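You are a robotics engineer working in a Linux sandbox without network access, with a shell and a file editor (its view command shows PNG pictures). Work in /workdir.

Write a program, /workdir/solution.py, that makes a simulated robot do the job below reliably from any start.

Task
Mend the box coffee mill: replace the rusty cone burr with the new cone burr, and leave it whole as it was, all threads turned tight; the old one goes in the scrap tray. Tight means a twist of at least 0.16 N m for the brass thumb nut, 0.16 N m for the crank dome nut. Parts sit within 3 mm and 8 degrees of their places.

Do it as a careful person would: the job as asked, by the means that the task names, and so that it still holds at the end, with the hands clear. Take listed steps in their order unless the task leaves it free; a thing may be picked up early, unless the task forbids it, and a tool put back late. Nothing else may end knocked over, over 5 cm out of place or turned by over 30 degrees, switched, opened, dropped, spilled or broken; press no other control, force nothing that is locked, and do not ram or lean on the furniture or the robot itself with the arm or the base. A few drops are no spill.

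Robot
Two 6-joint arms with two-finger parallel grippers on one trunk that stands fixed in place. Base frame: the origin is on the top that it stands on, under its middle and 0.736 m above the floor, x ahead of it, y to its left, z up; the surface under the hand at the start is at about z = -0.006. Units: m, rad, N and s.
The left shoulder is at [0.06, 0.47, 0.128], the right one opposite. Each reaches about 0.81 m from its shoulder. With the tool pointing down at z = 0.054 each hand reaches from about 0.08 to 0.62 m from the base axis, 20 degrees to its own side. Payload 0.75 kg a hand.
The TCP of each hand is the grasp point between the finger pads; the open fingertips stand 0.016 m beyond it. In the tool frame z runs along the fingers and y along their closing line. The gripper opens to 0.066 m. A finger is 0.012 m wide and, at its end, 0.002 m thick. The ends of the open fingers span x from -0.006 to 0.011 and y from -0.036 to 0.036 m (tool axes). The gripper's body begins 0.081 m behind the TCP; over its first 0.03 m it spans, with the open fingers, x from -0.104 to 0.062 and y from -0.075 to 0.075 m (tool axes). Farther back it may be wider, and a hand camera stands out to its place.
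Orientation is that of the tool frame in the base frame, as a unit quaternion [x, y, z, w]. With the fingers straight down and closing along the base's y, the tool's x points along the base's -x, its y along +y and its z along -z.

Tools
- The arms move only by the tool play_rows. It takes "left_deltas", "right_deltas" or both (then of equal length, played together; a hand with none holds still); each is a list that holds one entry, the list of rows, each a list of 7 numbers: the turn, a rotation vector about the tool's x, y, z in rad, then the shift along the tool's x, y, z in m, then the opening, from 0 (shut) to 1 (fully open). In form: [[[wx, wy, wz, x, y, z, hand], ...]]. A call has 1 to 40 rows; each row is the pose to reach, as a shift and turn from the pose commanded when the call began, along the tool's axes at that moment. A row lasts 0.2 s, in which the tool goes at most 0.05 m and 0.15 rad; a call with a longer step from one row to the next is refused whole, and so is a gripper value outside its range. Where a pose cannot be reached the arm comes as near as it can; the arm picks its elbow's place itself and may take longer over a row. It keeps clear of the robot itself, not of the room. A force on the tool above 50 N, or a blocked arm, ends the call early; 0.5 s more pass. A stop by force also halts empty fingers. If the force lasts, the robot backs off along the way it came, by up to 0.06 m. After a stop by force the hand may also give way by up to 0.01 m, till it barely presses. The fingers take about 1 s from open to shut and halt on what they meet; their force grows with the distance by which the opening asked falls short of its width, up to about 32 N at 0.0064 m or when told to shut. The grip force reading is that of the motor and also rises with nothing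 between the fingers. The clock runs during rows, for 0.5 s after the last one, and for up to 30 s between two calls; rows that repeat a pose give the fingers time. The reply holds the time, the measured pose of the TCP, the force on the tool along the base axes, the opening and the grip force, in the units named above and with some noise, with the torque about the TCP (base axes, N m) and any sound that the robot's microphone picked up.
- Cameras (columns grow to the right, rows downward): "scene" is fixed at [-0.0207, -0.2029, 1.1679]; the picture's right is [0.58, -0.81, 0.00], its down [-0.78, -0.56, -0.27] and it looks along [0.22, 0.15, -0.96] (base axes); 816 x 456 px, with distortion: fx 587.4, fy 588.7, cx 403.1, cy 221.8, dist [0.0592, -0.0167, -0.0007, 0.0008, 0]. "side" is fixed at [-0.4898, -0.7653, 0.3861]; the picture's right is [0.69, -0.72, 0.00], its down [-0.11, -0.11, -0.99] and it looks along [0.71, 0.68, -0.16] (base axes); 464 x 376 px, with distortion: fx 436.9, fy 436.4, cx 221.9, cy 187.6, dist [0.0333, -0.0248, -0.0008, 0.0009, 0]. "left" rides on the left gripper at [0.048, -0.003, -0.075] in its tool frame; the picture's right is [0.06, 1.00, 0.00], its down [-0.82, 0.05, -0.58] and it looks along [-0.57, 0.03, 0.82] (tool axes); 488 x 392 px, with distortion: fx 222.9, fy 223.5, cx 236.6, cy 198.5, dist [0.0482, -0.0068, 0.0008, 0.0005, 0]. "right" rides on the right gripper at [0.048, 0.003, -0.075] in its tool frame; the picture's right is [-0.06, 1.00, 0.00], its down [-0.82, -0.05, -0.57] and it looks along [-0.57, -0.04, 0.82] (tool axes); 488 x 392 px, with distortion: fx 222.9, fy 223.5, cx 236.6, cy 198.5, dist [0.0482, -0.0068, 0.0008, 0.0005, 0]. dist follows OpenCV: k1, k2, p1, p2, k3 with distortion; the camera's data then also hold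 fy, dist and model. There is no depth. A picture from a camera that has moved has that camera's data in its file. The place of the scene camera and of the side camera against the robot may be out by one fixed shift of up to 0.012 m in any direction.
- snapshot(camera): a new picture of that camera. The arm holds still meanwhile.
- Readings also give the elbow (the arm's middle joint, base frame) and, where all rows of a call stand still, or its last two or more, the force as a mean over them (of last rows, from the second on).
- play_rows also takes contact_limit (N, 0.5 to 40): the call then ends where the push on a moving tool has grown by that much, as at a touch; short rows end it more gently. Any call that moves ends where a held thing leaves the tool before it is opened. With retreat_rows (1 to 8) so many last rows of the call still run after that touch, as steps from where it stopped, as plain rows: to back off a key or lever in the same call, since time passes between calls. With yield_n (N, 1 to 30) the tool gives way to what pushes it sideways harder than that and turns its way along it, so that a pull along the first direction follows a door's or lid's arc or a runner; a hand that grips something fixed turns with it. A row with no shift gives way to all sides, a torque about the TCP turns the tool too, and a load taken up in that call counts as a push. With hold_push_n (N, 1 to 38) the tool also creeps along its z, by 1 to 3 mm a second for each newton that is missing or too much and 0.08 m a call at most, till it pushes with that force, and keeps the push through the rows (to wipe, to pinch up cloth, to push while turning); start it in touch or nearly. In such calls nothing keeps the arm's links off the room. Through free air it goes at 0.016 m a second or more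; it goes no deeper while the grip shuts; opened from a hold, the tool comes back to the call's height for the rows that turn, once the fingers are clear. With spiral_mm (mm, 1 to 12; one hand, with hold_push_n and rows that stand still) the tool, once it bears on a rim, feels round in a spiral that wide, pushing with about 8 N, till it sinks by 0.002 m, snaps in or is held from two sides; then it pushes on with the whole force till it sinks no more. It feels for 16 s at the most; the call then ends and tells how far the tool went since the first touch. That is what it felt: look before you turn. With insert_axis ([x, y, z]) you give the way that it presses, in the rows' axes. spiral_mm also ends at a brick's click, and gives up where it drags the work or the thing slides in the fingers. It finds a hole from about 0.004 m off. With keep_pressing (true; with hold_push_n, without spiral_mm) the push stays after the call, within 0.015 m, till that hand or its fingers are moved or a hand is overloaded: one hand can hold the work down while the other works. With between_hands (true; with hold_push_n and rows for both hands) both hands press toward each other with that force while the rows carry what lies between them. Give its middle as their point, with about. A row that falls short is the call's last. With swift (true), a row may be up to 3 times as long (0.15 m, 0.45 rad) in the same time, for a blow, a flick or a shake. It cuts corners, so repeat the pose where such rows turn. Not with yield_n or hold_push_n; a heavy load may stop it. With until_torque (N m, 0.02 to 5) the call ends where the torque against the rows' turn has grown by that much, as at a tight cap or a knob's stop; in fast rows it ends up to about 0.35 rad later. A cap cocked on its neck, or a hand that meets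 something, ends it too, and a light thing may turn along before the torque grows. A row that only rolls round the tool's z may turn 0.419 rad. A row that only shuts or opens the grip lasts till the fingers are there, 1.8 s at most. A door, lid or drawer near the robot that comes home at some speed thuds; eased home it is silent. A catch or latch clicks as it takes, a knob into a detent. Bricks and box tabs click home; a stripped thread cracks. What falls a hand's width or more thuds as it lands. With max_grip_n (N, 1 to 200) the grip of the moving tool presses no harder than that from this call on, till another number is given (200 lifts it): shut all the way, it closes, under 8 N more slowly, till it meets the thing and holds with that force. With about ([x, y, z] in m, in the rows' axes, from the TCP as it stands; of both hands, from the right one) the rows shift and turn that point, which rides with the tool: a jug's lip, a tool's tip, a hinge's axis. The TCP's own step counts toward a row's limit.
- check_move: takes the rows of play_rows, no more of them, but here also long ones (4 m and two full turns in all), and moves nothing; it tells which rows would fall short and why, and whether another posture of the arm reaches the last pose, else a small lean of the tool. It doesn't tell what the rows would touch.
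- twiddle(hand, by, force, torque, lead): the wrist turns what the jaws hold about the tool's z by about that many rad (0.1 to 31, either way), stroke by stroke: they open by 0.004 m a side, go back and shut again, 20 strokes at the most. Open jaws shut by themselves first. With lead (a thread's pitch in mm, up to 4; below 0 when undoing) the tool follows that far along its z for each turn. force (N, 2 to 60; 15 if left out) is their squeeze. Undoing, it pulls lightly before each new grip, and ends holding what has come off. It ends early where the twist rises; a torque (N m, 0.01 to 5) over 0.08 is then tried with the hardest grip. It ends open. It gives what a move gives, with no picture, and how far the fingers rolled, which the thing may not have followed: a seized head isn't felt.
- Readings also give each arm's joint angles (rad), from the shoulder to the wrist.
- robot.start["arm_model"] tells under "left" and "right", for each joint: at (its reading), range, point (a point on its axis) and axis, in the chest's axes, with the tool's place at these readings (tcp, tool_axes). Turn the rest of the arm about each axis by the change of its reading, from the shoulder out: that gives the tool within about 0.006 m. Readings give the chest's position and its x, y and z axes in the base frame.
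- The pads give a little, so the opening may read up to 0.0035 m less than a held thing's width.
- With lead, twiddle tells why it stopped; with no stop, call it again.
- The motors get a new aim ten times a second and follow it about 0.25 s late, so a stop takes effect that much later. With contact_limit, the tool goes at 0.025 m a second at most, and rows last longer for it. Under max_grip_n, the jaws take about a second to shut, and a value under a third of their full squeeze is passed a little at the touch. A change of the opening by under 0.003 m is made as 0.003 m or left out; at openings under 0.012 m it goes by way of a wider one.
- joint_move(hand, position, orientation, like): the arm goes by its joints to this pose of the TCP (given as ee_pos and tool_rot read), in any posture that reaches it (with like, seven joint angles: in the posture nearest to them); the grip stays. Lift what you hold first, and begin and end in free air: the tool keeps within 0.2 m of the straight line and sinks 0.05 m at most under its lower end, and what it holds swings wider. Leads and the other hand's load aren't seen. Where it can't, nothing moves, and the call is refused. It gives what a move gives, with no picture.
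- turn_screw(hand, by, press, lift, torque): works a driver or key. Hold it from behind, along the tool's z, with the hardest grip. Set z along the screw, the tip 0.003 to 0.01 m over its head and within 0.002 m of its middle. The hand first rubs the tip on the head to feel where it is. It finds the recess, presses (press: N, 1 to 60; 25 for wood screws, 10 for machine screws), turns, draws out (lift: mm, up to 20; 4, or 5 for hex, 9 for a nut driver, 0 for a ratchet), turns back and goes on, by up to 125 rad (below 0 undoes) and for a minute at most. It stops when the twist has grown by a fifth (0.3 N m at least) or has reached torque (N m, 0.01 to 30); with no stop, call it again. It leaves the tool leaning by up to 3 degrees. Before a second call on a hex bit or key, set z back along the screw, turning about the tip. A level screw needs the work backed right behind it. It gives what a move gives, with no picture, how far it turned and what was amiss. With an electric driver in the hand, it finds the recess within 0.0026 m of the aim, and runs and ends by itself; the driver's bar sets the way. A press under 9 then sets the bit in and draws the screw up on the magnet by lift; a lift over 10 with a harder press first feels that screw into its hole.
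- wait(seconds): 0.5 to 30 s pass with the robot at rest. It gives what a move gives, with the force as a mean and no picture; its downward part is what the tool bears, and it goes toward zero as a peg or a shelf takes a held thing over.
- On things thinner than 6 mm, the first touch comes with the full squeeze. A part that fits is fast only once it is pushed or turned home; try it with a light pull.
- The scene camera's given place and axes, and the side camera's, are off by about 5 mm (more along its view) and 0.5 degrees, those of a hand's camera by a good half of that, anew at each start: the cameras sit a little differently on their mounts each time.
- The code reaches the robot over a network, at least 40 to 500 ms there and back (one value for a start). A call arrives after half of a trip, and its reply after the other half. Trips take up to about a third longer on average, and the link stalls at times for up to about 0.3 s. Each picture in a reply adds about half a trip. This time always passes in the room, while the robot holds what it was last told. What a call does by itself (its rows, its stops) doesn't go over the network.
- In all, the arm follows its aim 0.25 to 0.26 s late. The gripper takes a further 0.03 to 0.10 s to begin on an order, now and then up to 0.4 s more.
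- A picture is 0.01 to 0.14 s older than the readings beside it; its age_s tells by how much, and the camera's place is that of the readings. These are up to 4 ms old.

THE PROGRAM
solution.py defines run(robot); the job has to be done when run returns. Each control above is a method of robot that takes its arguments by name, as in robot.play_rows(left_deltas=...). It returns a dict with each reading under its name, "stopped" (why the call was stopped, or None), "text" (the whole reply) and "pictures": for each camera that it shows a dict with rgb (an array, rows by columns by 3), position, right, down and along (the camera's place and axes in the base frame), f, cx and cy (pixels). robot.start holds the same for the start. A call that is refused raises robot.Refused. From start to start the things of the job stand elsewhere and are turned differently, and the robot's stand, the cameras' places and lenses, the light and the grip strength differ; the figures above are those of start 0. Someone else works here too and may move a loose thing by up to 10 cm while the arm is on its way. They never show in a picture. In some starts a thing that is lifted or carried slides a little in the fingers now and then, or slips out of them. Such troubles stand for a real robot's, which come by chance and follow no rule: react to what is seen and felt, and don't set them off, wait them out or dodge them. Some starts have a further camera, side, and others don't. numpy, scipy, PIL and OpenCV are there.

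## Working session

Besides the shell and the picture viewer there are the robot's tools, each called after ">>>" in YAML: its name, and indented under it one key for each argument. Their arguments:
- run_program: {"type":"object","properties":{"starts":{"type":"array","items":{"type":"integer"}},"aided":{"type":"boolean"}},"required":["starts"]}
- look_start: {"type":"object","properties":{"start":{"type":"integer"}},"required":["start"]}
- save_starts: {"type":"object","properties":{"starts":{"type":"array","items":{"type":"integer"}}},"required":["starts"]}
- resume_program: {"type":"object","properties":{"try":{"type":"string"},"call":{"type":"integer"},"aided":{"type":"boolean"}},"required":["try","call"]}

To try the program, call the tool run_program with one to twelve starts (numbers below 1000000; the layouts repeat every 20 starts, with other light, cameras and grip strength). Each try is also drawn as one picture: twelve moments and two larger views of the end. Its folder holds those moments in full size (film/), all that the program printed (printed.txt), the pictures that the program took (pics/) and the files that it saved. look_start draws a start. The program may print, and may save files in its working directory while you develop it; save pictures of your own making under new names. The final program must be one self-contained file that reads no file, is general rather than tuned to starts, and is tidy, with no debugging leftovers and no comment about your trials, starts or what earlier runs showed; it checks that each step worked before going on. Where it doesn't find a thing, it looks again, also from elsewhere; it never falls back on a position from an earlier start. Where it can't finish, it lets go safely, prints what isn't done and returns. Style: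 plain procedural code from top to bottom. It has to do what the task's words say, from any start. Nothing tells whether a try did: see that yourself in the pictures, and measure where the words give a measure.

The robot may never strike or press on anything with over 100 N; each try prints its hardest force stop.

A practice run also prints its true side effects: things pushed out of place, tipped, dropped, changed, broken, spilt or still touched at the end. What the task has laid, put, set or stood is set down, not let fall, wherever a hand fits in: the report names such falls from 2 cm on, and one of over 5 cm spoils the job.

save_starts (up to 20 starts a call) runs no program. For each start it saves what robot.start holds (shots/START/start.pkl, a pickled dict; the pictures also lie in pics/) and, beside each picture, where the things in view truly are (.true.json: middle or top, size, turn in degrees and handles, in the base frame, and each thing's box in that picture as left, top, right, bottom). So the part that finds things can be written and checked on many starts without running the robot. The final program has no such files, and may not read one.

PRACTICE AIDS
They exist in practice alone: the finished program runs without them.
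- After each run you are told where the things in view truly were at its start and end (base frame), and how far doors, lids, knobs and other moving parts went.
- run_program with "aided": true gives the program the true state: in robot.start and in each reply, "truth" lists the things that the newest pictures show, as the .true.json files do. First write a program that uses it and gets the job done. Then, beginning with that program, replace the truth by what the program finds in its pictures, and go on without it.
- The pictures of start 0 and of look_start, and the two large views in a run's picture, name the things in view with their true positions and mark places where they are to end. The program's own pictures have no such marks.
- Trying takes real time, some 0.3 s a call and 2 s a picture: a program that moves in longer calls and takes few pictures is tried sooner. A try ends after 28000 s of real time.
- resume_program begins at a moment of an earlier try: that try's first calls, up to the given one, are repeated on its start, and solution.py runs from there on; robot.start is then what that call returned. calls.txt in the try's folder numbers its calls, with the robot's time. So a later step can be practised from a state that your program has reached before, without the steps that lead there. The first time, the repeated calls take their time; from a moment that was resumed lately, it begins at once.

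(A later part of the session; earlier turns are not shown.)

```bash
cd /workdir && cat src/60_find.py src/70_plan.py
```

```text
# ---------------------------------------------------------------- finding things on the table

CELL = 2 * MM
GRID = np.stack(np.meshgrid(np.arange(-0.16, 0.68, CELL), np.arange(-0.7, 0.8, CELL), indexing="ij"), -1)

# The round patch that gives a thing away from above: stuff, radius, place (mm), and the turns to try (degrees).
PATCHES = {
    "mill": (WOOD, 80, (0, 0, 70), range(0, 360, 15)),
    "tray": (BLUE, 48, (0, 0, 15), range(0, 180, 20)),
    "rusty burr": (RUST, 15, (0, 0, 18), [0]),
    "new burr": (MIRROR, 15, (0, 0, 14), [0]),
    "ring burr": (MIRROR, 26, (0, 0, 11), [0]),
    "hopper": (RED, 39, (0, 0, 47), range(0, 180, 15)),
    "near thumb nut": (BRASS, 13, (0, 0, 10), [0]),
    "far thumb nut": (BRASS, 13, (0, 0, 10), [0]),
    "crank": (BEECH, 13, (90, 0, 28), range(0, 360, 15)),
    "dome nut": (MIRROR, 13, (0, 0, 9), [0]),
}


def cell_of(points):
    index = np.round((np.asarray(points)[..., :2] - GRID[0, 0]) / CELL).astype(int)
    return tuple(np.moveaxis(np.clip(index, 0, np.array(GRID.shape[:2]) - 1), -1, 0))


def blurred(cells, radius):
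    return cv2.GaussianBlur(cells.astype(np.float32), (0, 0), radius / CELL)


def distance_to(cells):
    return cv2.distanceTransform((~cells).astype(np.uint8), cv2.DIST_L2, 5) * CELL


def from_above(w, pic, height):
    """The tones of a picture laid out on a level above the table, and the cells that it shows."""
    level = np.full(GRID.shape[:2], where(w, "table")[2, 3] + height)
    points = apply(inv(where(w, pic["camera"])), np.dstack([GRID, level]))
    uv = project(pic, points).astype(np.float32)
    hidden = cv2.remap(pic["hidden"], uv, None, cv2.INTER_NEAREST, borderValue=1)
    colour = cv2.remap(pic["soft"], uv, None, cv2.INTER_LINEAR, borderMode=cv2.BORDER_REPLICATE)
    return tones(colour), (hidden == 0) & (points[..., 2] > 0.03)


def bare_table(w, pic):
    """The cells where a picture shows nothing but the table (smooth regions of its tone), and that tone."""
    tone, shown = from_above(w, pic, 0)
    steepness = np.linalg.norm(np.gradient(blurred(tone * (3, 3, 1), 2.5 * MM), axis=(0, 1)), axis=(0, 3))
    eye = where(w, pic["camera"])[:2, 3] if w.parent[pic["camera"]] else (0.15, 0)
    near = shown & (np.linalg.norm(GRID - eye, axis=2) < 0.3)
    smooth = shown & (steepness < 0.01 + 2 * np.percentile(steepness[near], 30))
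    usual = np.median(tone[near & smooth & (likeness(tone, ROOM) > 0.5)], axis=0)
    count, labels, stats, _ = cv2.connectedComponentsWithStats((distance_to(~smooth) > 5 * MM).astype(np.uint8))
    regions = [i for i in range(1, count) if stats[i, cv2.CC_STAT_AREA] > 2000
               and (np.abs(np.median(tone[labels == i], axis=0) - usual) < (0.025, 0.025, 0.45)).all()]
    return distance_to(np.isin(labels, regions)) < 7 * MM, usual


def bulky(bare):
    """The cells under large things, which are taken to be tall too."""
    return distance_to(distance_to(bare) > 0.062) < 0.064


def stuff_toward(w, pic, cells, height):
    """Which known stuff a camera sees toward some cells of a level above the table."""
    to_camera = inv(where(w, pic["camera"]))
    known = [solid for name in located(w) for solid in placed(w.shapes[name], to_camera @ where(w, name), w.scale)]
    rays = apply(to_camera @ where(w, "table"), np.c_[GRID[cells], np.full(cells.sum(), height)])
    stuff = np.full(cells.shape, ROOM)
    stuff[cells] = cast(known, rays[:, :2] / rays[:, 2:])[1]
    return stuff


def level_under(w, name, spots):
    """How far above the table a thing would rest: a part may have fallen on the mill's top."""
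    if name not in SEATS:
        return np.zeros(spots.shape[:-1])
    mill = where(w, "mill")
    return 0.092 * w.scale * (np.abs((spots - mill[:2, 3]) @ mill[:2, :2]).max(-1) < 0.075 * w.scale)


def patch_merit(w, pic, name, level):
    """How much each cell of the table or of the mill's top looks like a lone patch of a thing's stuff and size."""
    stuff, radius, place, _ = PATCHES[name]
    height = level + place[2] * MM * (stuff != MIRROR)
    tone, shown = from_above(w, pic, height)
    bare, usual = bare_table(w, pic)
    if name in SEATS:
        known = stuff_toward(w, pic, level_under(w, name, GRID) > 0 if level else shown & ~bare, height)
        shown &= distance_to(~np.isin(known, (ROOM, WOOD if level else BLUE))) > 4 * MM
    if level:
        bare = ~shown | (likeness(tone, WOOD) > 0.5)

    def around(cells, distance):
        shifts = np.round(distance * MM / CELL * np.exp(1j * np.arange(0, 360, 15) * DEG))
        return np.mean([np.roll(cells, (int(s.real), int(s.imag)), (0, 1)) for s in shifts], axis=0)

    if stuff == MIRROR:
        tinge = tone - usual * (0.6, 0.6, 1)
        grey = (np.abs(tinge) < (0.06, 0.08, 1.1 if name == "ring burr" else 0.6)).all(2)
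        creamy = blurred(tinge @ (1, 1, 0.15), 5 * MM) > 0.055
        merit = blurred(grey & ~creamy & shown & ~bare, 0.7 * radius * MM) ** 2
        lone = np.where(bare, 1, 0.6 * ~shown)
        return merit * np.maximum(around(lone, radius + 16), 0.8 * around(lone, radius + 28))
    suits = np.maximum(likeness(tone, stuff), likeness(tone, RED) * (name == "mill"))
    merit = blurred(suits * shown * ~bare, 0.6 * radius * MM)
    return merit * (1 - 0.8 * around(merit, 1.9 * radius)) * (blurred(bare, 0.08) > 0.1)


def likely_places(w, pic, name, region):
    """Where a picture may show a thing, with the merits of these places, the best first."""
    levels = level_under(w, name, GRID)
    merit = sum(patch_merit(w, pic, name, level) * region * (levels == level) for level in np.unique(levels))
    places, least = [], max(0.15, 0.5 * merit.max())
    while len(places) < 4 and merit.max() > least:
        best = np.unravel_index(merit.argmax(), merit.shape)
        places.append((merit[best], GRID[best]))
        merit[np.linalg.norm(GRID - GRID[best], axis=2) < 2 * PATCHES[name][1] * MM] = 0
    return places


def ways_to_rest(name):
    return [(tilt * DEG, height * MM) for tilt, height in [(0, 0), *TUMBLED.get(name, [])]]


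def nearest_rest(name, T):
    return min(ways_to_rest(name), key=lambda rest: abs(rest[0] - tilt_of(T)))


def stand(w, name, T, sigmas):
    """Notes that a thing rests under the pose T, and as like it as may be."""
    tilt, height = nearest_rest(name, T)
    height = where(w, "table")[2, 3] + level_under(w, name, T[:2, 3]) + height * w.scale
    attach(w, name, "table", raised(tipped(T, tilt), height - T[2, 3]), sigmas)


def poses_at(name, spot):
    """The poses to try for a thing whose patch is at a spot."""
    _, _, place, turns = PATCHES[name]
    return [upright((*spot[:2], 0), turn * DEG) @ pose(turn=(tilt, 0, 0)) @ pose(-np.array(place) * MM)
            for tilt, _ in ways_to_rest(name) for turn in (range(0, 360, 15) if abs(np.sin(tilt)) > 0.1 else turns)]


def sighting(w, pic, name, T):
    """The share of its outline that a thing shows, and its pose, if it rests at about T."""
    guess = imagined(w)
    stand(guess, name, T, doubt(0, 6, 3 if name in NUTS else 6, 0))
    seen = match(guess, pic, name)
    learn(guess, *seen.update)
    return seen.share, where(guess, name)


def blotchiness(w, pic, name, T, spot):
    """How much the tones round a spot vary within each face of a round part at T, and within its background."""
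    to_camera = inv(where(w, pic["camera"]))
    middle = apply(to_camera, spot)
    steps = np.linspace(-1.5, 1.5, 80) * PATCHES[name][1] * MM
    xy = (middle[:2] + np.stack(np.meshgrid(steps, steps), -1)) / middle[2]
    tone = tones(cv2.remap(pic["soft"], to_pixels(pic, xy).astype(np.float32), None, cv2.INTER_LINEAR)) * (3, 3, 1)
    xy, tone = xy.reshape(-1, 2), tone.reshape(-1, 3)
    depth, stuff = cast(placed(w.shapes[name], to_camera @ T, w.scale), xy)
    x, y, z = apply(inv(to_camera @ T), np.c_[xy, np.ones(len(xy))] * depth[:, None]).T / (MM * w.scale)
    hits = np.c_[np.hypot(x, y), z]
    detours = [np.linalg.norm(hits - a, axis=1) + np.linalg.norm(hits - b, axis=1) - np.linalg.norm(a - b)
               for solid in w.shapes[name] for a, b in zip(solid["profile"], solid["profile"][1:])]
    faces = (np.argmin(detours, axis=0) + 1) * (stuff != ROOM)
    return 1e-6 + sum(tone[faces == face].var(0).sum() * np.mean(faces == face) for face in np.unique(faces))


def sightings(w, pic, name, places):
    """Poses in which a picture may show a thing, with their merits, the best first."""
    found = []
    for merit, spot in places:
        share, T = max((sighting(w, pic, name, T) for T in poses_at(name, spot)),
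                       key=lambda pair: pair[0] * (0.9 if tilt_of(pair[1]) > 0.1 else 1))
        found.append((merit * share, T))
    return sorted(found, key=lambda pair: -pair[0])


# ---------------------------------------------------------------- choosing hands, grips and places

PUT_BACK_UNTURNED = ("ring burr", "hopper", "crank")
KNOB = np.array([90, 0, 27]) * MM  # of the crank
STROKE = 1.6  # rad that the wrist rolls in one stroke on a nut
CLUTTER_HEIGHT = 0.08
OVERHANG = 0.08  # how far a sill or a shelf may stand out over the table

# Balls (centre, radius) that cover the camera's mast, its foot and the feet of the arms.
BODY = np.array([(0.013 - 0.32 * z, 0, z, 0.04) for z in np.arange(0, 0.6, 0.02)] + [(0, 0, 0.06, 0.055)]
                + [(0.06, y, z, 0.06) for y in (-0.47, 0.47) for z in (0.05, 0.1, 0.15)])

# In millimetres: the middle of the grip, the opening on the way there, the width
# that the fingers close on, and how far above its seat the part is clear of the mill.
GRIPS = {part: SimpleNamespace(at=np.array(at) * MM, opening=opening * MM, width=width * MM, clear=clear * MM)
         for part, at, opening, width, clear in [
    ("dome nut", (0, 0, 9), 36, 23.5, 10.2),
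    ("crank", (0, 0, 6), 44, 21.3, 22.2),
    ("near thumb nut", (0, 0, 9.5), 34, 23.5, 11.7),
    ("far thumb nut", (0, 0, 9.5), 34, 23.5, 11.7),
    ("hopper", (-34.6, 0, 56.4), 20, 4, 96),
    ("ring burr", (0, 0, 13), 66, 50, 92.2),
    ("rusty burr", (0, 0, 25), 40, 21.3, 92.2),
    ("new burr", (0, 0, 25), 40, 21.3, 92.2)]}


def has_fallen_over(w, part):
    return tilt_of(where(w, part)) > 45 * DEG


def needs_end_grip(w, part):
    """On slippery pads the crank sags, and has to be put back. It cannot sag if the fingers close
    along its arm, but then they hold no more than the top of its hub."""
    return part == "crank" and w.put_back.count(part) > 1 and not has_fallen_over(w, part)


def ways_to_grip(w, part, anyhow=False):
    """Tool poses in the part's frame. What has fallen over is taken aslant, to be turned up on the way.
    To get a part out of a tight corner, it may be taken anyhow."""
    at, tilt, beyond, skews = GRIPS[part].at, round(tilt_of(where(w, part)) / DEG), 0, [0]
    sides = {"hopper": [(-90, 13), (90, -13)], "crank": [(0, 0), (180, 0)]}.get(part, [(0, 0)])
    leans = [0] if part in (*NUTS, "crank") else [0, 10, -10, 20]
    if has_fallen_over(w, part):
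        leans = [tilt - lean for lean in (0, 20, 30, 40)] + [lean - tilt for lean in (0, 20, 30, 40, 50)]
        beyond = 4 * MM
        if part == "crank":
            at, sides = KNOB, [(-90, 0), (90, 0)]
        elif part in NUTS:
            at = at - (0, 0, 1.5 * MM)
    elif needs_end_grip(w, part) and not anyhow:
        at, sides = at + (0, 0, 7.5 * MM), [(-90, 0), (90, 0)]
    if anyhow:
        leans = [plumb + lean for plumb in {tilt, -tilt} for lean in (0, 18, -18, 33, -33)]
        skews = [0] if part == "hopper" else [0, 15, -15, 30, -30]
    from_pads = pose((-1.5 * MM, 0, 4 * MM - TIP))
    return [upright(at * w.scale, heading * DEG)
            @ pointing_down((beyond * np.sign(ahead), 0, 0), 0, ahead * DEG, aside * DEG)
            @ upright((0, 0, 0), skew * DEG) @ from_pads
            for heading, aside in sides for ahead in leans for skew in skews]


def stance(w, part, grasp):
    """The pose, as upright as the grasp allows, in which to put a part down on the table."""
    tilt, height = next(rest for rest in ways_to_rest(part) if lean_of(grasp) - rest[0] < 56 * DEG)
    lean = min(lean_of(grasp) - tilt, 40 * DEG)
    return pose((0, 0, where(w, "table")[2, 3] + height * w.scale), twist(tipped(grasp, np.pi - lean) @ inv(grasp))[:3])


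def turns_round(count):
    return [upright((0, 0, 0), 2 * np.pi * i / count) for i in range(count)]


def symmetries(part):
    return turns_round({"hopper": 2, "crank": 1}.get(part, 24))


def map_table(w, pic):
    """Notes which cells lie by a wall or are seen to be covered by something large, and how far
    each cell is from anything at all, from unknown things, and from tall unknown things."""
    bare, _ = bare_table(w, pic)
    unknown = ~bare & (distance_to(stuff_toward(w, pic, ~bare, 0) != ROOM) > 0.022)
    outline = cv2.convexHull(cv2.findNonZero(bare.astype(np.uint8)))
    beyond = cv2.fillConvexPoly(np.zeros(bare.shape, np.uint8), outline, 1) == 0
    beyond[-1] = True
    w.by_wall = distance_to(beyond & (GRID[..., 0] > 0.25)) < OVERHANG
    w.covered = distance_to(~bulky(~unknown | ~from_above(w, pic, 0)[1] | (GRID[..., 0] < 0.15))) > 0.012
    tall = bulky(~unknown) | w.by_wall
    w.room = np.minimum(distance_to(~bare), distance_to(beyond) - OVERHANG)
    w.to_unknown, w.to_tall = distance_to(unknown), distance_to(tall) - distance_to(~tall)


def gap_to_things(w, balls, part):
    """How far balls stay from all known things but one part."""
    gap = np.ones(balls.shape[:-1])
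    for name in located(w):
        if name != part:
            for solid, _, back in placed(w.shapes[name], where(w, name), w.scale):
                points = apply(back, balls[..., :3])
                if "profile" in solid:
                    points[..., 0], points[..., 1] = np.hypot(points[..., 0], points[..., 1]), 0
                outside = points - np.clip(points, solid["low"], solid["high"])
                gap = np.minimum(gap, np.linalg.norm(outside, axis=-1) * MM * w.scale)
    return gap - balls[..., 3]


def clearance(w, balls, part):
    """The same, but also from the robot's body and from unknown things."""
    centres, cells = balls[..., :3], cell_of(balls)
    gap = (np.linalg.norm(centres[..., None, :] - BODY[:, :3], axis=-1) - BODY[:, 3]).min(-1)
    gap = np.minimum(gap, w.to_tall[cells] + 0.1 * centres[..., 2])
    gap = np.minimum(gap, np.hypot(w.to_unknown[cells], np.maximum(centres[..., 2] - CLUTTER_HEIGHT, 0)))
    return np.minimum(gap - balls[..., 3], gap_to_things(w, balls, part))


def crowding(w, balls, part):
    return np.exp(1.5 - np.maximum(clearance(w, balls, part), -0.05) / 0.015).sum(-1)


def awkwardness(w, hand, part, at, grasp):
    """The cost of holding a part at a pose, with the lift and the twists that go with that."""
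    tools, arm = [at @ grasp], w.arms[hand]
    if lean_of(tools[0]) > 52 * DEG:
        return np.inf
    if at[2, 3] > 0.05:
        tools.append(raised(at, GRIPS[part].clear * w.scale) @ grasp)
        if part in (*NUTS, "new burr"):
            tools += [at @ upright((0, 0, 0), side * STROKE / 2) @ grasp for side in (-1, 1)]
    elif lean_of(tools[0]) > ASLANT:
        tools.append(drawn_back(tools[0], 0.08))
        tools.append(raised(tipped(tools[1], np.pi - ASLANT), 0.16))
    costs, q = [], None
    for T in tools:
        q, lean = posture(arm, T, q)
        strain = 0.5 * lean / DEG + 6 * max(0.9 - q[2], 0) + 3 * lean_of(T)
        strain += 0.1 * q[5] ** 2 + 100 * max(abs(q[5]) - 2.7, 0) + 3 * max(lean_of(T) / DEG - 41, 0)
        balls = hand_balls(T, GRIPS[part].opening)
        if at[2, 3] < 0.05:
            gaps = np.minimum(gap_to_things(w, balls, part), balls[:, 2] - where(w, "table")[2, 3])
            strain += 30 * np.maximum(5 - gaps / MM, 0).max()
        if lean_of(T) > ASLANT or tilt_of(at) > 45 * DEG:
            balls = np.vstack([balls, np.c_[forward(arm, q)[2][3:5], [0.045] * 2]])
            strain += 150 * (clearance(w, balls[6:], part).min() < -3 * MM) + 100 * (q[2] < 0.8)
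        costs.append(strain + crowding(w, balls, part))
    return np.mean(costs)


def is_hemmed_in(w, part):
    grasps = [turn @ way for way in ways_to_grip(w, part) for turn in symmetries(part)]
    return all(awkwardness(w, hand, part, where(w, part), grasp) > 30 for hand in HANDS for grasp in grasps)


def grasps_needed(at, grasp):
    """A grasp and, for a part that is not upright at that pose, those that can turn it further."""
    T = at @ grasp
    leans = (-40 * DEG, 40 * DEG) if tilt_of(at) > 45 * DEG else ()
    return [grasp] + [inv(at) @ pointing_down(T[:3, 3], heading_of(T), lean) for lean in leans]


def free_spots(w, hand, part, grasp):
    """A few of the roomiest poses on the table for a part that the hand holds."""
    arm, spots = w.arms[hand], GRID[::8, ::8][w.room[::8, ::8] > 0.02]
    out = spots - arm.points[0, :2]
    near = (np.abs(np.linalg.norm(out, axis=1) - 0.36) < 0.14) & (spots[:, 0] > 0.08 - 0.4 * np.abs(spots[:, 1]))
    spots, out = np.c_[spots[near], np.zeros((near.sum(), 2))], out[near]
    detour = 3 * np.linalg.norm(spots[:, :2] - where(w, "mill")[:2, 3], axis=1)
    detour += ((np.linalg.norm(out, axis=1) - 0.36) / 0.07) ** 2
    length, radius = {"hopper": ((-0.05, 0.05), 0.055), "crank": ((0, 0.09), 0.015),
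                      "ring burr": ((0, 0), 0.028)}.get(part, ((0, 0), 0.015))
    best = []
    for turn in turns_round(12) if len(spots) else []:
        at = turn @ stance(w, part, grasp)
        footprint = spots[:, None] + np.c_[apply(at, np.outer(np.linspace(*length, 4), (1, 0, 0))), [radius] * 4]
        room = np.minimum(w.room[cell_of(footprint)] - radius, clearance(w, footprint, part)).min(1)
        balls = np.vstack([hand_balls(at @ needed, GRIPS[part].opening) for needed in grasps_needed(at, grasp)])
        cost = np.exp(3 - room / 0.015) + crowding(w, spots[:, None] + balls, part)
        cost += detour + 0.3 * wrap(np.arctan2(out[:, 1], out[:, 0]) - heading_of(at @ grasp)) ** 2
        best.append((cost.min() + tilt_of(at) / DEG, pose(spots[cost.argmin(), :3]) @ at))
    return sorted(best, key=lambda pair: pair[0])[:3]


def best_goal(w, hand, part, grasp, place):
    """The cheapest pose, with its cost, in which to put a part on the "mill", the "tray" or the "table"."""
    if place == "table":
        goals = free_spots(w, hand, part, grasp)
    else:
        middle = seat_of(w, part) if place == "mill" else raised(where(w, "tray"), 3.5 * MM)
        goals = [(0, middle @ turn) for turn in turns_round(1 if part in PUT_BACK_UNTURNED else 24)]
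    costs = [(extra + sum(awkwardness(w, hand, part, at, needed) for needed in grasps_needed(at, grasp)), at)
             for extra, at in goals]
    return min(costs, key=lambda pair: pair[0], default=(np.inf, None))


def choose_grip(w, part, place):
    """The hand and the grasp that suit both where a part is and where it is to go.
    What has been tried before counts as worse."""
    ways, options = ways_to_grip(w, part, place == w.parent[part] == "table" and is_hemmed_in(w, part)), []
    for hand in HANDS:
        for number, way in enumerate(ways):
            choice = part, place, hand, number
            picks = sorted([(awkwardness(w, hand, part, where(w, part), turn @ way), turn @ way)
                            for turn in symmetries(part)], key=lambda pair: pair[0])
            for here, grasp in picks if place == "mill" and part in PUT_BACK_UNTURNED else picks[:1]:
                cost = (here + best_goal(w, hand, part, grasp, place)[0]) * 1.2 ** w.tried.count(choice)
                options.append((cost + 2 * sum(old[:3] == choice[:3] for old in w.tried), hand, grasp, choice))
    cost, hand, grasp, choice = min(options, key=lambda option: option[0])
    L("plan", part, place, hand, f"cost {cost:.1f} other {min(o[0] for o in options if o[1] != hand):.1f} heading {heading_of(where(w, part) @ grasp)/DEG:.0f} lean {180-tilt_of(grasp)/DEG:.0f}", posture(w.arms[hand], where(w, part) @ grasp))  #DEV
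    if not np.isfinite(cost):
        raise Trouble(f"neither hand can take the {part} to the {place}")
    w.tried.append(choice)
    return hand, grasp
```

```bash
cd /workdir && cat src/80_work.py
```

```text
# ---------------------------------------------------------------- keeping an eye on things

LOOK_FROM = {"mill": 0.27, "tray": 0.17, "hopper": 0.19}  # heights of the hand that show large things whole

# The heights over their seats at which parts may catch on the way down.
LEDGES = {"new burr": 0.0698, "rusty burr": 0.0698, "hopper": 0.0417, "crank": 0.01}


def see(w, pic, name, least=0.18):
    """Measures a thing, allowing for the ways in which it may have moved."""
    if w.parent[name] == "table":
        creep, jump = doubt(0, 0.7, 1, 0), doubt(0, 8, 8, 0)
    elif w.parent[name] in HANDS:
        creep, jump = doubt(0.2, 0.3, 0.15, 0.15), doubt(6, 4, 3, 3)
        if "burr" in name and on_pin(w, name):
            jump = doubt(0.5, 0, 1.5, 3)
    else:
        creep, jump = doubt(0, 0, 0, 0.7), doubt(0, 0, 0, 4) if name in NUTS else doubt(6, 5, 2, 4)
    return track(w, pic, name, creep, jump, least)


def look(w, hand, *names):
    """Measures things in a new picture from a hand; they must all be where they are thought to be."""
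    pic = snapshot(w, hand)
    for name in names:
        if not see(w, pic, name):
            raise Trouble(f"the {name} is not where it was expected")
    return pic


def watched(w, part):
    """What has to be measured to know where a part is."""
    return ["mill"] * (w.parent[part] == "mill") + [part] * (part not in w.seated)


def look_at(w, point, distance, lean=0.0):
    """Takes a picture of a point with the hand and from the side that suit it, preferring a fresh view."""
    def cost(view):
        hand, T = view
        apart = [np.linalg.norm((T - old)[:3, 3] + 0.05 * (T - old)[:3, 0]) for old in w.views]
        detour = 30 * np.linalg.norm(T[:2, 3] - point[:2]) + 60 * (lean - lean_of(T))
        return awkwardness(w, hand, "ring burr", np.eye(4), T) + detour + 8 * np.exp(-np.array(apart) / 0.06).sum()

    views = [(hand, pointing_down(point, heading * DEG, ahead) @ pose((back, 0, -distance)))
             for hand in HANDS for heading in range(0, 360, 20) for ahead, back in ((lean, 0.02), (0, 0.4 * distance))]
    hand, T = min(views, key=cost)
    w.views = w.views[-5:] + [T]
    w.arms[hand].opening = 1.0
    travel(w, hand, T)
    return snapshot(w, hand)


def overview(w):
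    for hand in HANDS:
        if np.linalg.norm(where(w, hand)[:3, 3] - REST[hand][:3, 3]) > 0.04:
            travel(w, hand, REST[hand])
    pic = snapshot(w, "scene")
    map_table(w, pic)
    return pic


def search_pictures(w):
    """The view from above first, then the hands' views of the mill and of the table all round."""
    yield overview(w)
    for _ in range(3 * ("mill" in located(w))):
        yield look_at(w, where(w, "mill")[:3, 3], LOOK_FROM["mill"])
    for x, y in [(0.22, -0.28), (0.1, -0.18), (0.36, -0.1), (0.36, 0.1), (0.1, 0.18), (0.28, 0.3)]:
        yield look_at(w, np.array([x, y, 0]), 0.31)


def measure_tray(w, pic):
    """Tries trays of several lengths and widths on a picture, and keeps the best fit at the table's height."""
    def merit(size):
        w.shapes["tray"] = tray_shape(*np.array(size) / w.scale)
        seen = match(w, pic, "tray")
        return seen.share - 20 * abs(seen.update[2][5])

    merit(max([(x, y)[::way] for x in range(49, 59, 2) for y in range(38, 48, 2) for way in (1, -1)], key=merit))


def shows(w, pic, name, least):
    """Tells whether a picture shows a thing where it is thought to be; if not, its place is unknown again."""
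    if not track(w, pic, name, np.zeros(6), np.zeros(6), least):
        del w.parent[name]
    return name in w.parent


def rests_at(w, pic, name, T):
    """Tells whether a picture shows a thing resting at about T, and if so notes that."""
    stand(w, name, T, doubt(0, 3, 10, 0 if name == "mill" else 2))
    if name == "tray":
        measure_tray(w, pic)
    return shows(w, pic, name, 0.4 if name in ("mill", *NUTS) else 0.35 if name == "new burr" else 0.3)


def see_how_it_lies(w, name, spot):
    """Finds from low views how a round part lies, which hardly shows from above; tells whether it is there.
    From so low all faces of a nut mirror the room, and on the dome nut only the stronger edges tell."""
    all_alike = [dict(solid, stuff=SHAPES[name][0]["stuff"]) for solid in SHAPES[name]]
    merits = 1
    for count in range(5):
        pic, guess = look_at(w, spot, 0.06, 30 * DEG), imagined(w)
        guess.shapes = {**w.shapes, name: all_alike}
        judged = dict(pic, faint=60) if name == "dome nut" else pic
        shares, poses = map(np.array, zip(*[sighting(guess, judged, name, T) for T in poses_at(name, spot)]))
        merits *= shares + 0.01
        if name != "dome nut":
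            merits /= [blotchiness(w, pic, name, T, spot) * (1.15 if tilt_of(T) > 0.1 else 1) for T in poses]
        best = poses[merits.argmax()]
        rivals = merits[poses[:, :3, 2] @ best[:3, 2] < 0.5]
        L("lies", fmt(best), f"{merits.max() / rivals.max():.2f} view {heading_of(w.views[-1])/DEG:.0f} {lean_of(w.views[-1])/DEG:.0f}", T_(name))  #DEV
        if count and merits.max() > 1.6 * rivals.max():
            break
    w.shapes[name] = all_alike
    there = rests_at(w, pic, name, best)
    w.shapes[name] = SHAPES[name]
    return there


def confirm(w, name, T, region, last):
    """Looks from close by at a thing that was sighted at T; tells whether it is there.
    One that looks the same both ways round is taken to have turned least since it was last seen.
    The new burr has no colour of its own, so it has to show in one more view."""
    patch = np.array(PATCHES[name][2]) * MM
    spot = apply(T, patch)[:2]
    pic = look_at(w, np.r_[T[:2, 3], level_under(w, name, spot)], LOOK_FROM.get(name, 0.14))
    places = likely_places(w, pic, name, region & (np.linalg.norm(GRID - spot, axis=2) < 0.13)) + [(0.4, spot)]
    for _, T in sightings(w, pic, name, places)[:2]:
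        if last is not None and name in ("mill", "hopper") and np.cos(yaw_of(T) - yaw_of(last)) < 0:
            T = T @ upright((0, 0, 0), np.pi)
        if rests_at(w, pic, name, T):
            break
    else:
        return False
    if name in ROUND and (last is not None or has_fallen_over(w, name)):
        if not see_how_it_lies(w, name, apply(where(w, name), patch)):
            return False
    return name != "new burr" or shows(w, look_at(w, where(w, name)[:3, 3], 0.12, 30 * DEG), name, 0.3)


def find(w, name):
    """Looks for a thing where it was last, and then all over the table."""
    if name in located(w):
        w.last_seen[name] = where(w, name)
        del w.parent[name]
    region = (np.linalg.norm(GRID, axis=2) > 0.06) & (GRID[..., 0] > -0.4 * np.abs(GRID[..., 1]))
    for other in located(w):
        if name in SEATS and other != "tray":
            region &= np.linalg.norm(GRID - where(w, other)[:2, 3], axis=2) > 0.025
    last = w.last_seen.get(name)
    if last is not None and name in SEATS and confirm(w, name, last, region, last):
        return
    for pic in search_pictures(w):
        free = region & ~w.by_wall & ~(w.covered & (name in SEATS))
        for merit, T in sightings(w, pic, name, likely_places(w, pic, name, free)):
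            L("sighting", name, f"{merit:.2f}", fmt(T))  #DEV
            if merit > 0.1 and confirm(w, name, T, free, last):
                if pic["camera"] == "scene camera":
                    see(w, pic, name, 0.3)
                return
    raise Lost(f"the {name} is nowhere to be seen")


def survey(w):
    """Calibrates the cameras and the arms, and finds the mill, the tray and the new burr."""
    overview(w)
    for hand in HANDS:
        calibrate_camera(w, hand)
    find(w, "mill")
    for hand, side in zip(HANDS, (-1, 1)):
        for heading in side * np.array([0.5, 1.25, 2.0]):
            travel(w, hand, pointing_down(where(w, "mill")[:3, 3], heading) @ pose((0.04, 0, -0.26)))
            see(w, snapshot(w, hand), "mill")
    w.mill_place = where(w, "mill")
    for name in ("tray", "new burr"):
        find(w, name)
    overview(w)


# ---------------------------------------------------------------- taking and leaving parts

def offset(w, part):
    """Where a part is, from its seat."""
    return where(w, part)[:3, 3] - seat_of(w, part)[:3, 3]


def turn_of(w, part):
    return yaw_of(inv(seat_of(w, part)) @ where(w, part))


def on_pin(w, part, margin=0.0):
    miss = offset(w, part)
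    return np.hypot(*miss[:2]) < 0.012 and miss[2] < GRIPS[part].clear * w.scale + margin


def see_on_pin(w, pic, part, turn, heights, least=0.22):
    """Finds at which of several heights over its seat a part rests; tells whether it shows there."""
    def share(height):
        at = raised(seat_of(w, part), height) @ upright((0, 0, 0), turn)
        attach(w, part, "mill", at, doubt(1.5, 3, 1, 1.5))
        return match(w, pic, part).share

    share(max(heights, key=share))
    return see(w, pic, part, least)


def close_in(w, hand, T):
    """Brings the fingertips to about a millimetre from where they are with the tool at T."""
    for leeway in np.linspace(1, 2, 7) * MM:
        miss = apply(T, (0, 0, TIP)) - apply(where(w, hand), (0, 0, TIP))
        if miss[2] > 2 * leeway or miss[2] < -0.02:
            move(w, hand, drawn_back(T, 0.015))
            move(w, hand, T, 0.006)
        elif max(np.hypot(*miss[:2]), -miss[2] / 1.5) > leeway or abs(yaw_of(inv(T) @ where(w, hand))) > 3 * DEG:
            nudge(w, hand, T, (0, 0, TIP), level=leeway * (2 if miss[2] > 0 else 1.5))
        else:
            return
        if w.arms[hand].push > 22:
            raise Trouble(f"the {hand} hand has come down on something")
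    if np.linalg.norm(miss) > 5 * MM:
        raise Trouble(f"the {hand} hand does not get to its place")


def reach_for(w, hand, part, grasp):
    """Puts the open fingers round a part, looking at it on the way."""
    w.arms[hand].opening = GRIPS[part].opening / FULL_OPENING
    travel(w, hand, drawn_back(where(w, part) @ grasp, 0.08))
    look(w, hand, *watched(w, part))
    move(w, hand, drawn_back(where(w, part) @ grasp, 0.035))
    look(w, hand, *watched(w, part))
    close_in(w, hand, where(w, part) @ grasp)
    look(w, hand, *watched(w, part))
    close_in(w, hand, where(w, part) @ grasp)


def take_hold(w, hand, part):
    if needs_end_grip(w, part):
        in_place(w, hand, [(0, GRIPS[part].opening)] * 4 + [(0, 0)], **pushing(w, hand))
    if abs(grip(w, hand, 0) - GRIPS[part].width * w.scale) > 3 * MM:
        raise Trouble(f"the fingers did not close on the {part}")
    attach(w, part, hand, where(w, part), doubt(1, 2, 1.5, 1))
    w.arms[hand].holds = part
    look(w, hand, part)


def let_go(w, hand, part, place):
    """Opens the fingers, draws back, and makes sure that the part stands."""
    at = where(w, part)
    grip(w, hand, GRIPS[part].opening)
    w.arms[hand].holds = None
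    attach(w, part, "table", tipped(at, nearest_rest(part, at)[0]), doubt(0, 2, 2, 2))
    move(w, hand, drawn_back(where(w, hand), 0.04), 0.012)
    if place != "mill":
        look(w, hand, part)
    elif not see_on_pin(w, look(w, hand, "mill"), part, turn_of(w, part), [0, offset(w, part)[2]]):
        raise Trouble(f"the {part} has not stayed on the mill")


def holding(w, part, T):
    """The tool's pose that puts the held part at T."""
    return T @ inv(w.local[part])


def over_seat(w, part, height, turn):
    return holding(w, part, raised(seat_of(w, part), height) @ upright((0, 0, 0), turn))


def easy_turn(w, hand, part):
    """The turn of a held part that takes off the twist that the hand feels."""
    return turn_of(w, part) + (0.6 if "burr" in part else 0.3) * w.arms[hand].twist


def pushing(w, hand, force=3):
    return dict(hold_push_n=force, insert_axis=(-where(w, hand)[2, :3]).tolist())


def lift_off(w, hand, part):
    """Draws a part up off its pin in stages, and puts it back if it sticks or the mill comes along."""
    seat, start, top = seat_of(w, part), offset(w, part)[2], GRIPS[part].clear * w.scale + 0.008
    for _ in range(6 if part in NUTS else 11):
        height, turn = offset(w, part)[2], easy_turn(w, hand, part)
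        if height > top - 0.004:
            return
        move(w, hand, over_seat(w, part, min(height + 0.008 + 0.6 * (height - start), top + 0.004), turn), 0.006)
        pic, guess = snapshot(w, hand), imagined(w)
        track(guess, pic, "mill", doubt(2, 1, 3, 5), doubt(5, 3, 6, 10))
        moved = seat_of(guess, part)
        if (moved - seat_of(w, part))[2, 3] > 4 * MM or np.hypot(*(moved - seat)[:2, 3]) > 9 * MM:
            break
        see(w, pic, "mill")
    move(w, hand, over_seat(w, part, start, turn), 0.004)
    let_go(w, hand, part, "mill")
    raise Trouble(f"the {part} sticks on the mill")


def set_down(w, hand, part, place):
    """Stands the held part on the table or in the tray."""
    _, goal = best_goal(w, hand, part, inv(w.local[part]), place)
    if goal is None:
        raise Trouble(f"there is no room for the {part}")
    travel(w, hand, holding(w, part, raised(goal, 0.09)))
    sure = see(w, snapshot(w, hand), part)
    if place == "tray":
        look(w, hand, "tray")
        goal = upright(where(w, "tray")[:3, 3] + (0, 0, 3.5 * MM), yaw_of(goal))
    move(w, hand, holding(w, part, raised(goal, 0.025)))
    if sure:
        move(w, hand, holding(w, part, raised(goal, 3 * MM)), 0.006)
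    ease(w, hand)
    in_place(w, hand, [(0, 0)] * (5 if sure else 25), **pushing(w, hand))
    let_go(w, hand, part, place)


def line_up(w, hand, part, height, turn, within=0.7 * MM):
    """Brings a held part down to a height over its seat, and into line with it."""
    move(w, hand, over_seat(w, part, height, turn), 0.006)
    for _ in range(6):
        look(w, hand, "mill", part)
        miss = offset(w, part)
        askew = abs(wrap(turn_of(w, part) - turn)) * 0.075 * (part == "hopper")
        if np.hypot(*miss[:2]) + askew / 2 < within:
            return
        nudge(w, hand, over_seat(w, part, min(height, miss[2]), turn), w.local[part][:3, 3], level=2.5 * MM)


def bear_down(w, hand, part, turn):
    """Bears lightly on a part while steering and twisting it; gives its height over its seat."""
    nudge(w, hand, over_seat(w, part, offset(w, part)[2], turn), w.local[part][:3, 3], bearing=True)
    L("BEAR", f"{w.arms[hand].twist:.2f}")  #DEV
    look(w, hand, "mill", part)
    return offset(w, part)[2]


def get_past_ledge(w, hand, part, turn):
    """Starts the hopper on its studs, or twists the cone until it drops onto the spindle's square."""
    ledge, square = LEDGES[part] * w.scale, part == "new burr"
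    middles = [33, 11, -11, -33, -22, 0, 22, 44, 28, 6, -16, -38] if square else [0] * 4
    twists = [12, 12, 4, -4, -12, -7] if square else [0, 0, 0, 0.5, -0.5, 0]
    for middle in turn + np.array(middles) * DEG:
        line_up(w, hand, part, ledge + 0.015, middle, 1.5 * MM if square else 3 * MM)
        line_up(w, hand, part, ledge + 3.5 * MM, middle)
        caught = False
        for aim in middle + np.array(twists) * DEG:
            height = bear_down(w, hand, part, easy_turn(w, hand, part) if caught else aim)
            if height < ledge - (2 if square else 4) * MM:
                return
            caught = square and abs(w.arms[hand].twist) > 0.13
        move(w, hand, raised(where(w, hand), 0.012))
    raise Trouble(f"the {part} does not go on")


def feel_for_pin(w, hand, part, turn):
    """Lets the hand feel round until a nut is on its thread, or the crank on its square.
    The crank often goes on with a straight push, so that comes first."""
    top = GRIPS[part].clear * w.scale
    hover, depth = (top + 8 * MM, 5 * MM) if part == "crank" else (top + 4 * MM, top - 2 * MM)
    height = hover
    for spiral in [{}] * (part == "crank") + [dict(spiral_mm=width) for width in (3, 3, 4, 4, 5)]:
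        line_up(w, hand, part, height, turn)
        ease(w, hand)
        in_place(w, hand, [(0, 0)] * (2 if spiral else 18), **spiral, **pushing(w, hand, 4))
        look(w, hand, "mill", part)
        if 3 * MM < np.hypot(*offset(w, part)[:2]) < 0.01:
            bear_down(w, hand, part, turn)
        miss = offset(w, part)
        if miss[2] > top - 2 * MM or np.hypot(*miss[:2]) > 4 * MM:
            move(w, hand, raised(where(w, hand), top + 0.02 - miss[2]))
            height = hover
        elif miss[2] > depth:
            height = miss[2] + 4 * MM
        else:
            return
    raise Trouble(f"the {part} does not go on")


def bring_over(w, hand, part):
    """Carries the held part to above its pin; gives the turn that it is to have there.
    From the top of the spindle little of the mill shows but the hopper, so that counts as seated again."""
    turn = yaw_of(inv(seat_of(w, part)) @ best_goal(w, hand, part, inv(w.local[part]), "mill")[1])
    travel(w, hand, over_seat(w, part, GRIPS[part].clear * w.scale + 0.025, turn))
    pic = look(w, hand, "mill", part)
    if part in ("crank", "dome nut"):
        attach(w, "hopper", "mill", seat_of(w, "hopper"), doubt(0.2, 0.5, 1, 1))
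        see(w, pic, "hopper")
        w.seated.add("hopper")
    return turn


def slide_on(w, hand, part, turn):
    """Threads a burr or the hopper over the spindle and takes it down to its seat."""
    def aim():
        return easy_turn(w, hand, part) if part == "new burr" else turn

    line_up(w, hand, part, GRIPS[part].clear * w.scale + 4 * MM, turn, (1.2 if part == "new burr" else 3) * MM)
    if part in LEDGES:
        get_past_ledge(w, hand, part, turn)
    line_up(w, hand, part, (0.018 if part == "hopper" else 0.034) * w.scale, aim(), 2 * MM)
    line_up(w, hand, part, 4 * MM, aim(), MM)
    for _ in range(5):
        if bear_down(w, hand, part, aim()) < 1.8 * MM:
            break
    if offset(w, part)[2] > 0.015:
        raise Trouble(f"the {part} does not slide down")


# ---------------------------------------------------------------- nuts

SNUG, FIRM, TIGHT = 0.08, 0.15, 0.22  # N m as read, which includes the friction of the wrist
DROOP = pose((0, 0, MM), (0, 5 * DEG, 0))  # how the crank hangs while its nut is loose


def round_nut(w, part, grasp, sense):
    """The tool's pose at the start of a stroke; sense is 1 to do a nut up and -1 to undo it."""
    return upright(seat_of(w, part)[:3, 3], yaw_of(where(w, part))) @ grasp @ pose(turn=(0, 0, -sense * STROKE / 2))


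def spin_nut(w, hand, part, grasp, sense, **options):
    """Gives a nut three quick strokes; tells whether a stop on torque cut them short.
    The strokes drag the mill a little, so the fingers close a bit to the side where it belongs."""
    aim = round_nut(w, part, grasp, sense)
    strayed = aim[:3, 1] @ ((where(w, "mill") - w.mill_place) @ SEATS[part])[:3, 3]
    close_in(w, hand, aim @ pose((0.7 * MM, np.clip(-0.12 * strayed, -1.5 * MM, 1.5 * MM), 0)))
    angles = np.linspace(0, sense * STROKE, 5)
    stroke = [(angle, 0) for angle in angles] + [(angle, GRIPS[part].opening) for angle in angles[::-1]]
    stiff = in_place(w, hand, stroke * 3, **options)
    if stiff:
        grip(w, hand, GRIPS[part].opening)
    look(w, hand, "mill", part)
    return stiff


def is_tight(twists):
    """Single readings are noisy, so it takes several that are well over the mark."""
    return np.maximum(np.array(twists) - TIGHT, 0).sum() > 0.28


def wring_nut(w, hand, part, grasp, sense, earlier=()):
    """Turns a nut in small steps, pressing down so that the mill stays put, until it is
    tight or the fingers begin to slide off; gives the twists that it has taken so far."""
    close_in(w, hand, round_nut(w, part, grasp, sense))
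    grip(w, hand, 0)
    press(w, hand)
    start, twists = where(w, hand), list(earlier)
    for _ in range(8):
        in_place(w, hand, [(sense * (0.07 if part == "dome nut" else 0.13), 0)] * 4)
        twists.append(w.arms[hand].twist)
        if is_tight(twists) or np.hypot(*(where(w, hand) - start)[:2, 3]) > 4 * MM:
            break
    L("twists", 0, np.array([0] + twists[len(earlier):]) * 100)  #DEV
    ease(w, hand)
    grip(w, hand, GRIPS[part].opening)
    look(w, hand, "mill", part)
    return twists


def undo_nut(w, hand, part, grasp):
    """Turns a nut until it no longer rises."""
    attach(w, part, "mill", where(w, part), doubt(0, 0, 0, 1))
    if all(np.mean(wring_nut(w, hand, part, grasp, -1)[-3:]) < -FIRM for _ in range(4)):
        raise Trouble(f"the {part} does not come loose")
    if "crank" in w.seated:
        attach(w, "crank", "mill", seat_of(w, "crank") @ DROOP, doubt(3, 5, 1, 1))
    heights = [0, 0, 0]
    for _ in range(20):
        spin_nut(w, hand, part, grasp, -1)
        heights.append(offset(w, part)[2])
        if heights[-1] > 3 * MM and heights[-1] - heights[-4] < 0.7 * MM:
            move(w, hand, raised(where(w, part) @ grasp, 0.015))
            close_in(w, hand, where(w, part) @ grasp)
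            return
    raise Trouble(f"the {part} does not come undone")


def do_up_nut(w, hand, part):
    """Starts the nut that the hand has set on its thread, runs it down and tightens it."""
    grasp = ways_to_grip(w, part)[0]
    on_thread = raised(upright(seat_of(w, part)[:3, 3], heading_of(where(w, hand))), offset(w, part)[2])
    in_place(w, hand, [(STROKE / 4, 0), (STROKE / 2, 0)], **pushing(w, hand))
    grip(w, hand, GRIPS[part].opening)
    w.arms[hand].holds = None
    attach(w, part, "mill", on_thread, doubt(0, 0, 0, 2))
    look(w, hand, "mill", part)
    twists = [0]
    for _ in range(30):
        stiff = max(twists[-3:]) > FIRM or spin_nut(w, hand, part, grasp, 1, until_torque=SNUG)
        twists = wring_nut(w, hand, part, grasp, 1, twists) if stiff and offset(w, part)[2] < 2.5 * MM else [0]
        if is_tight(twists):
            return
    raise Trouble(f"the {part} does not do up")
```

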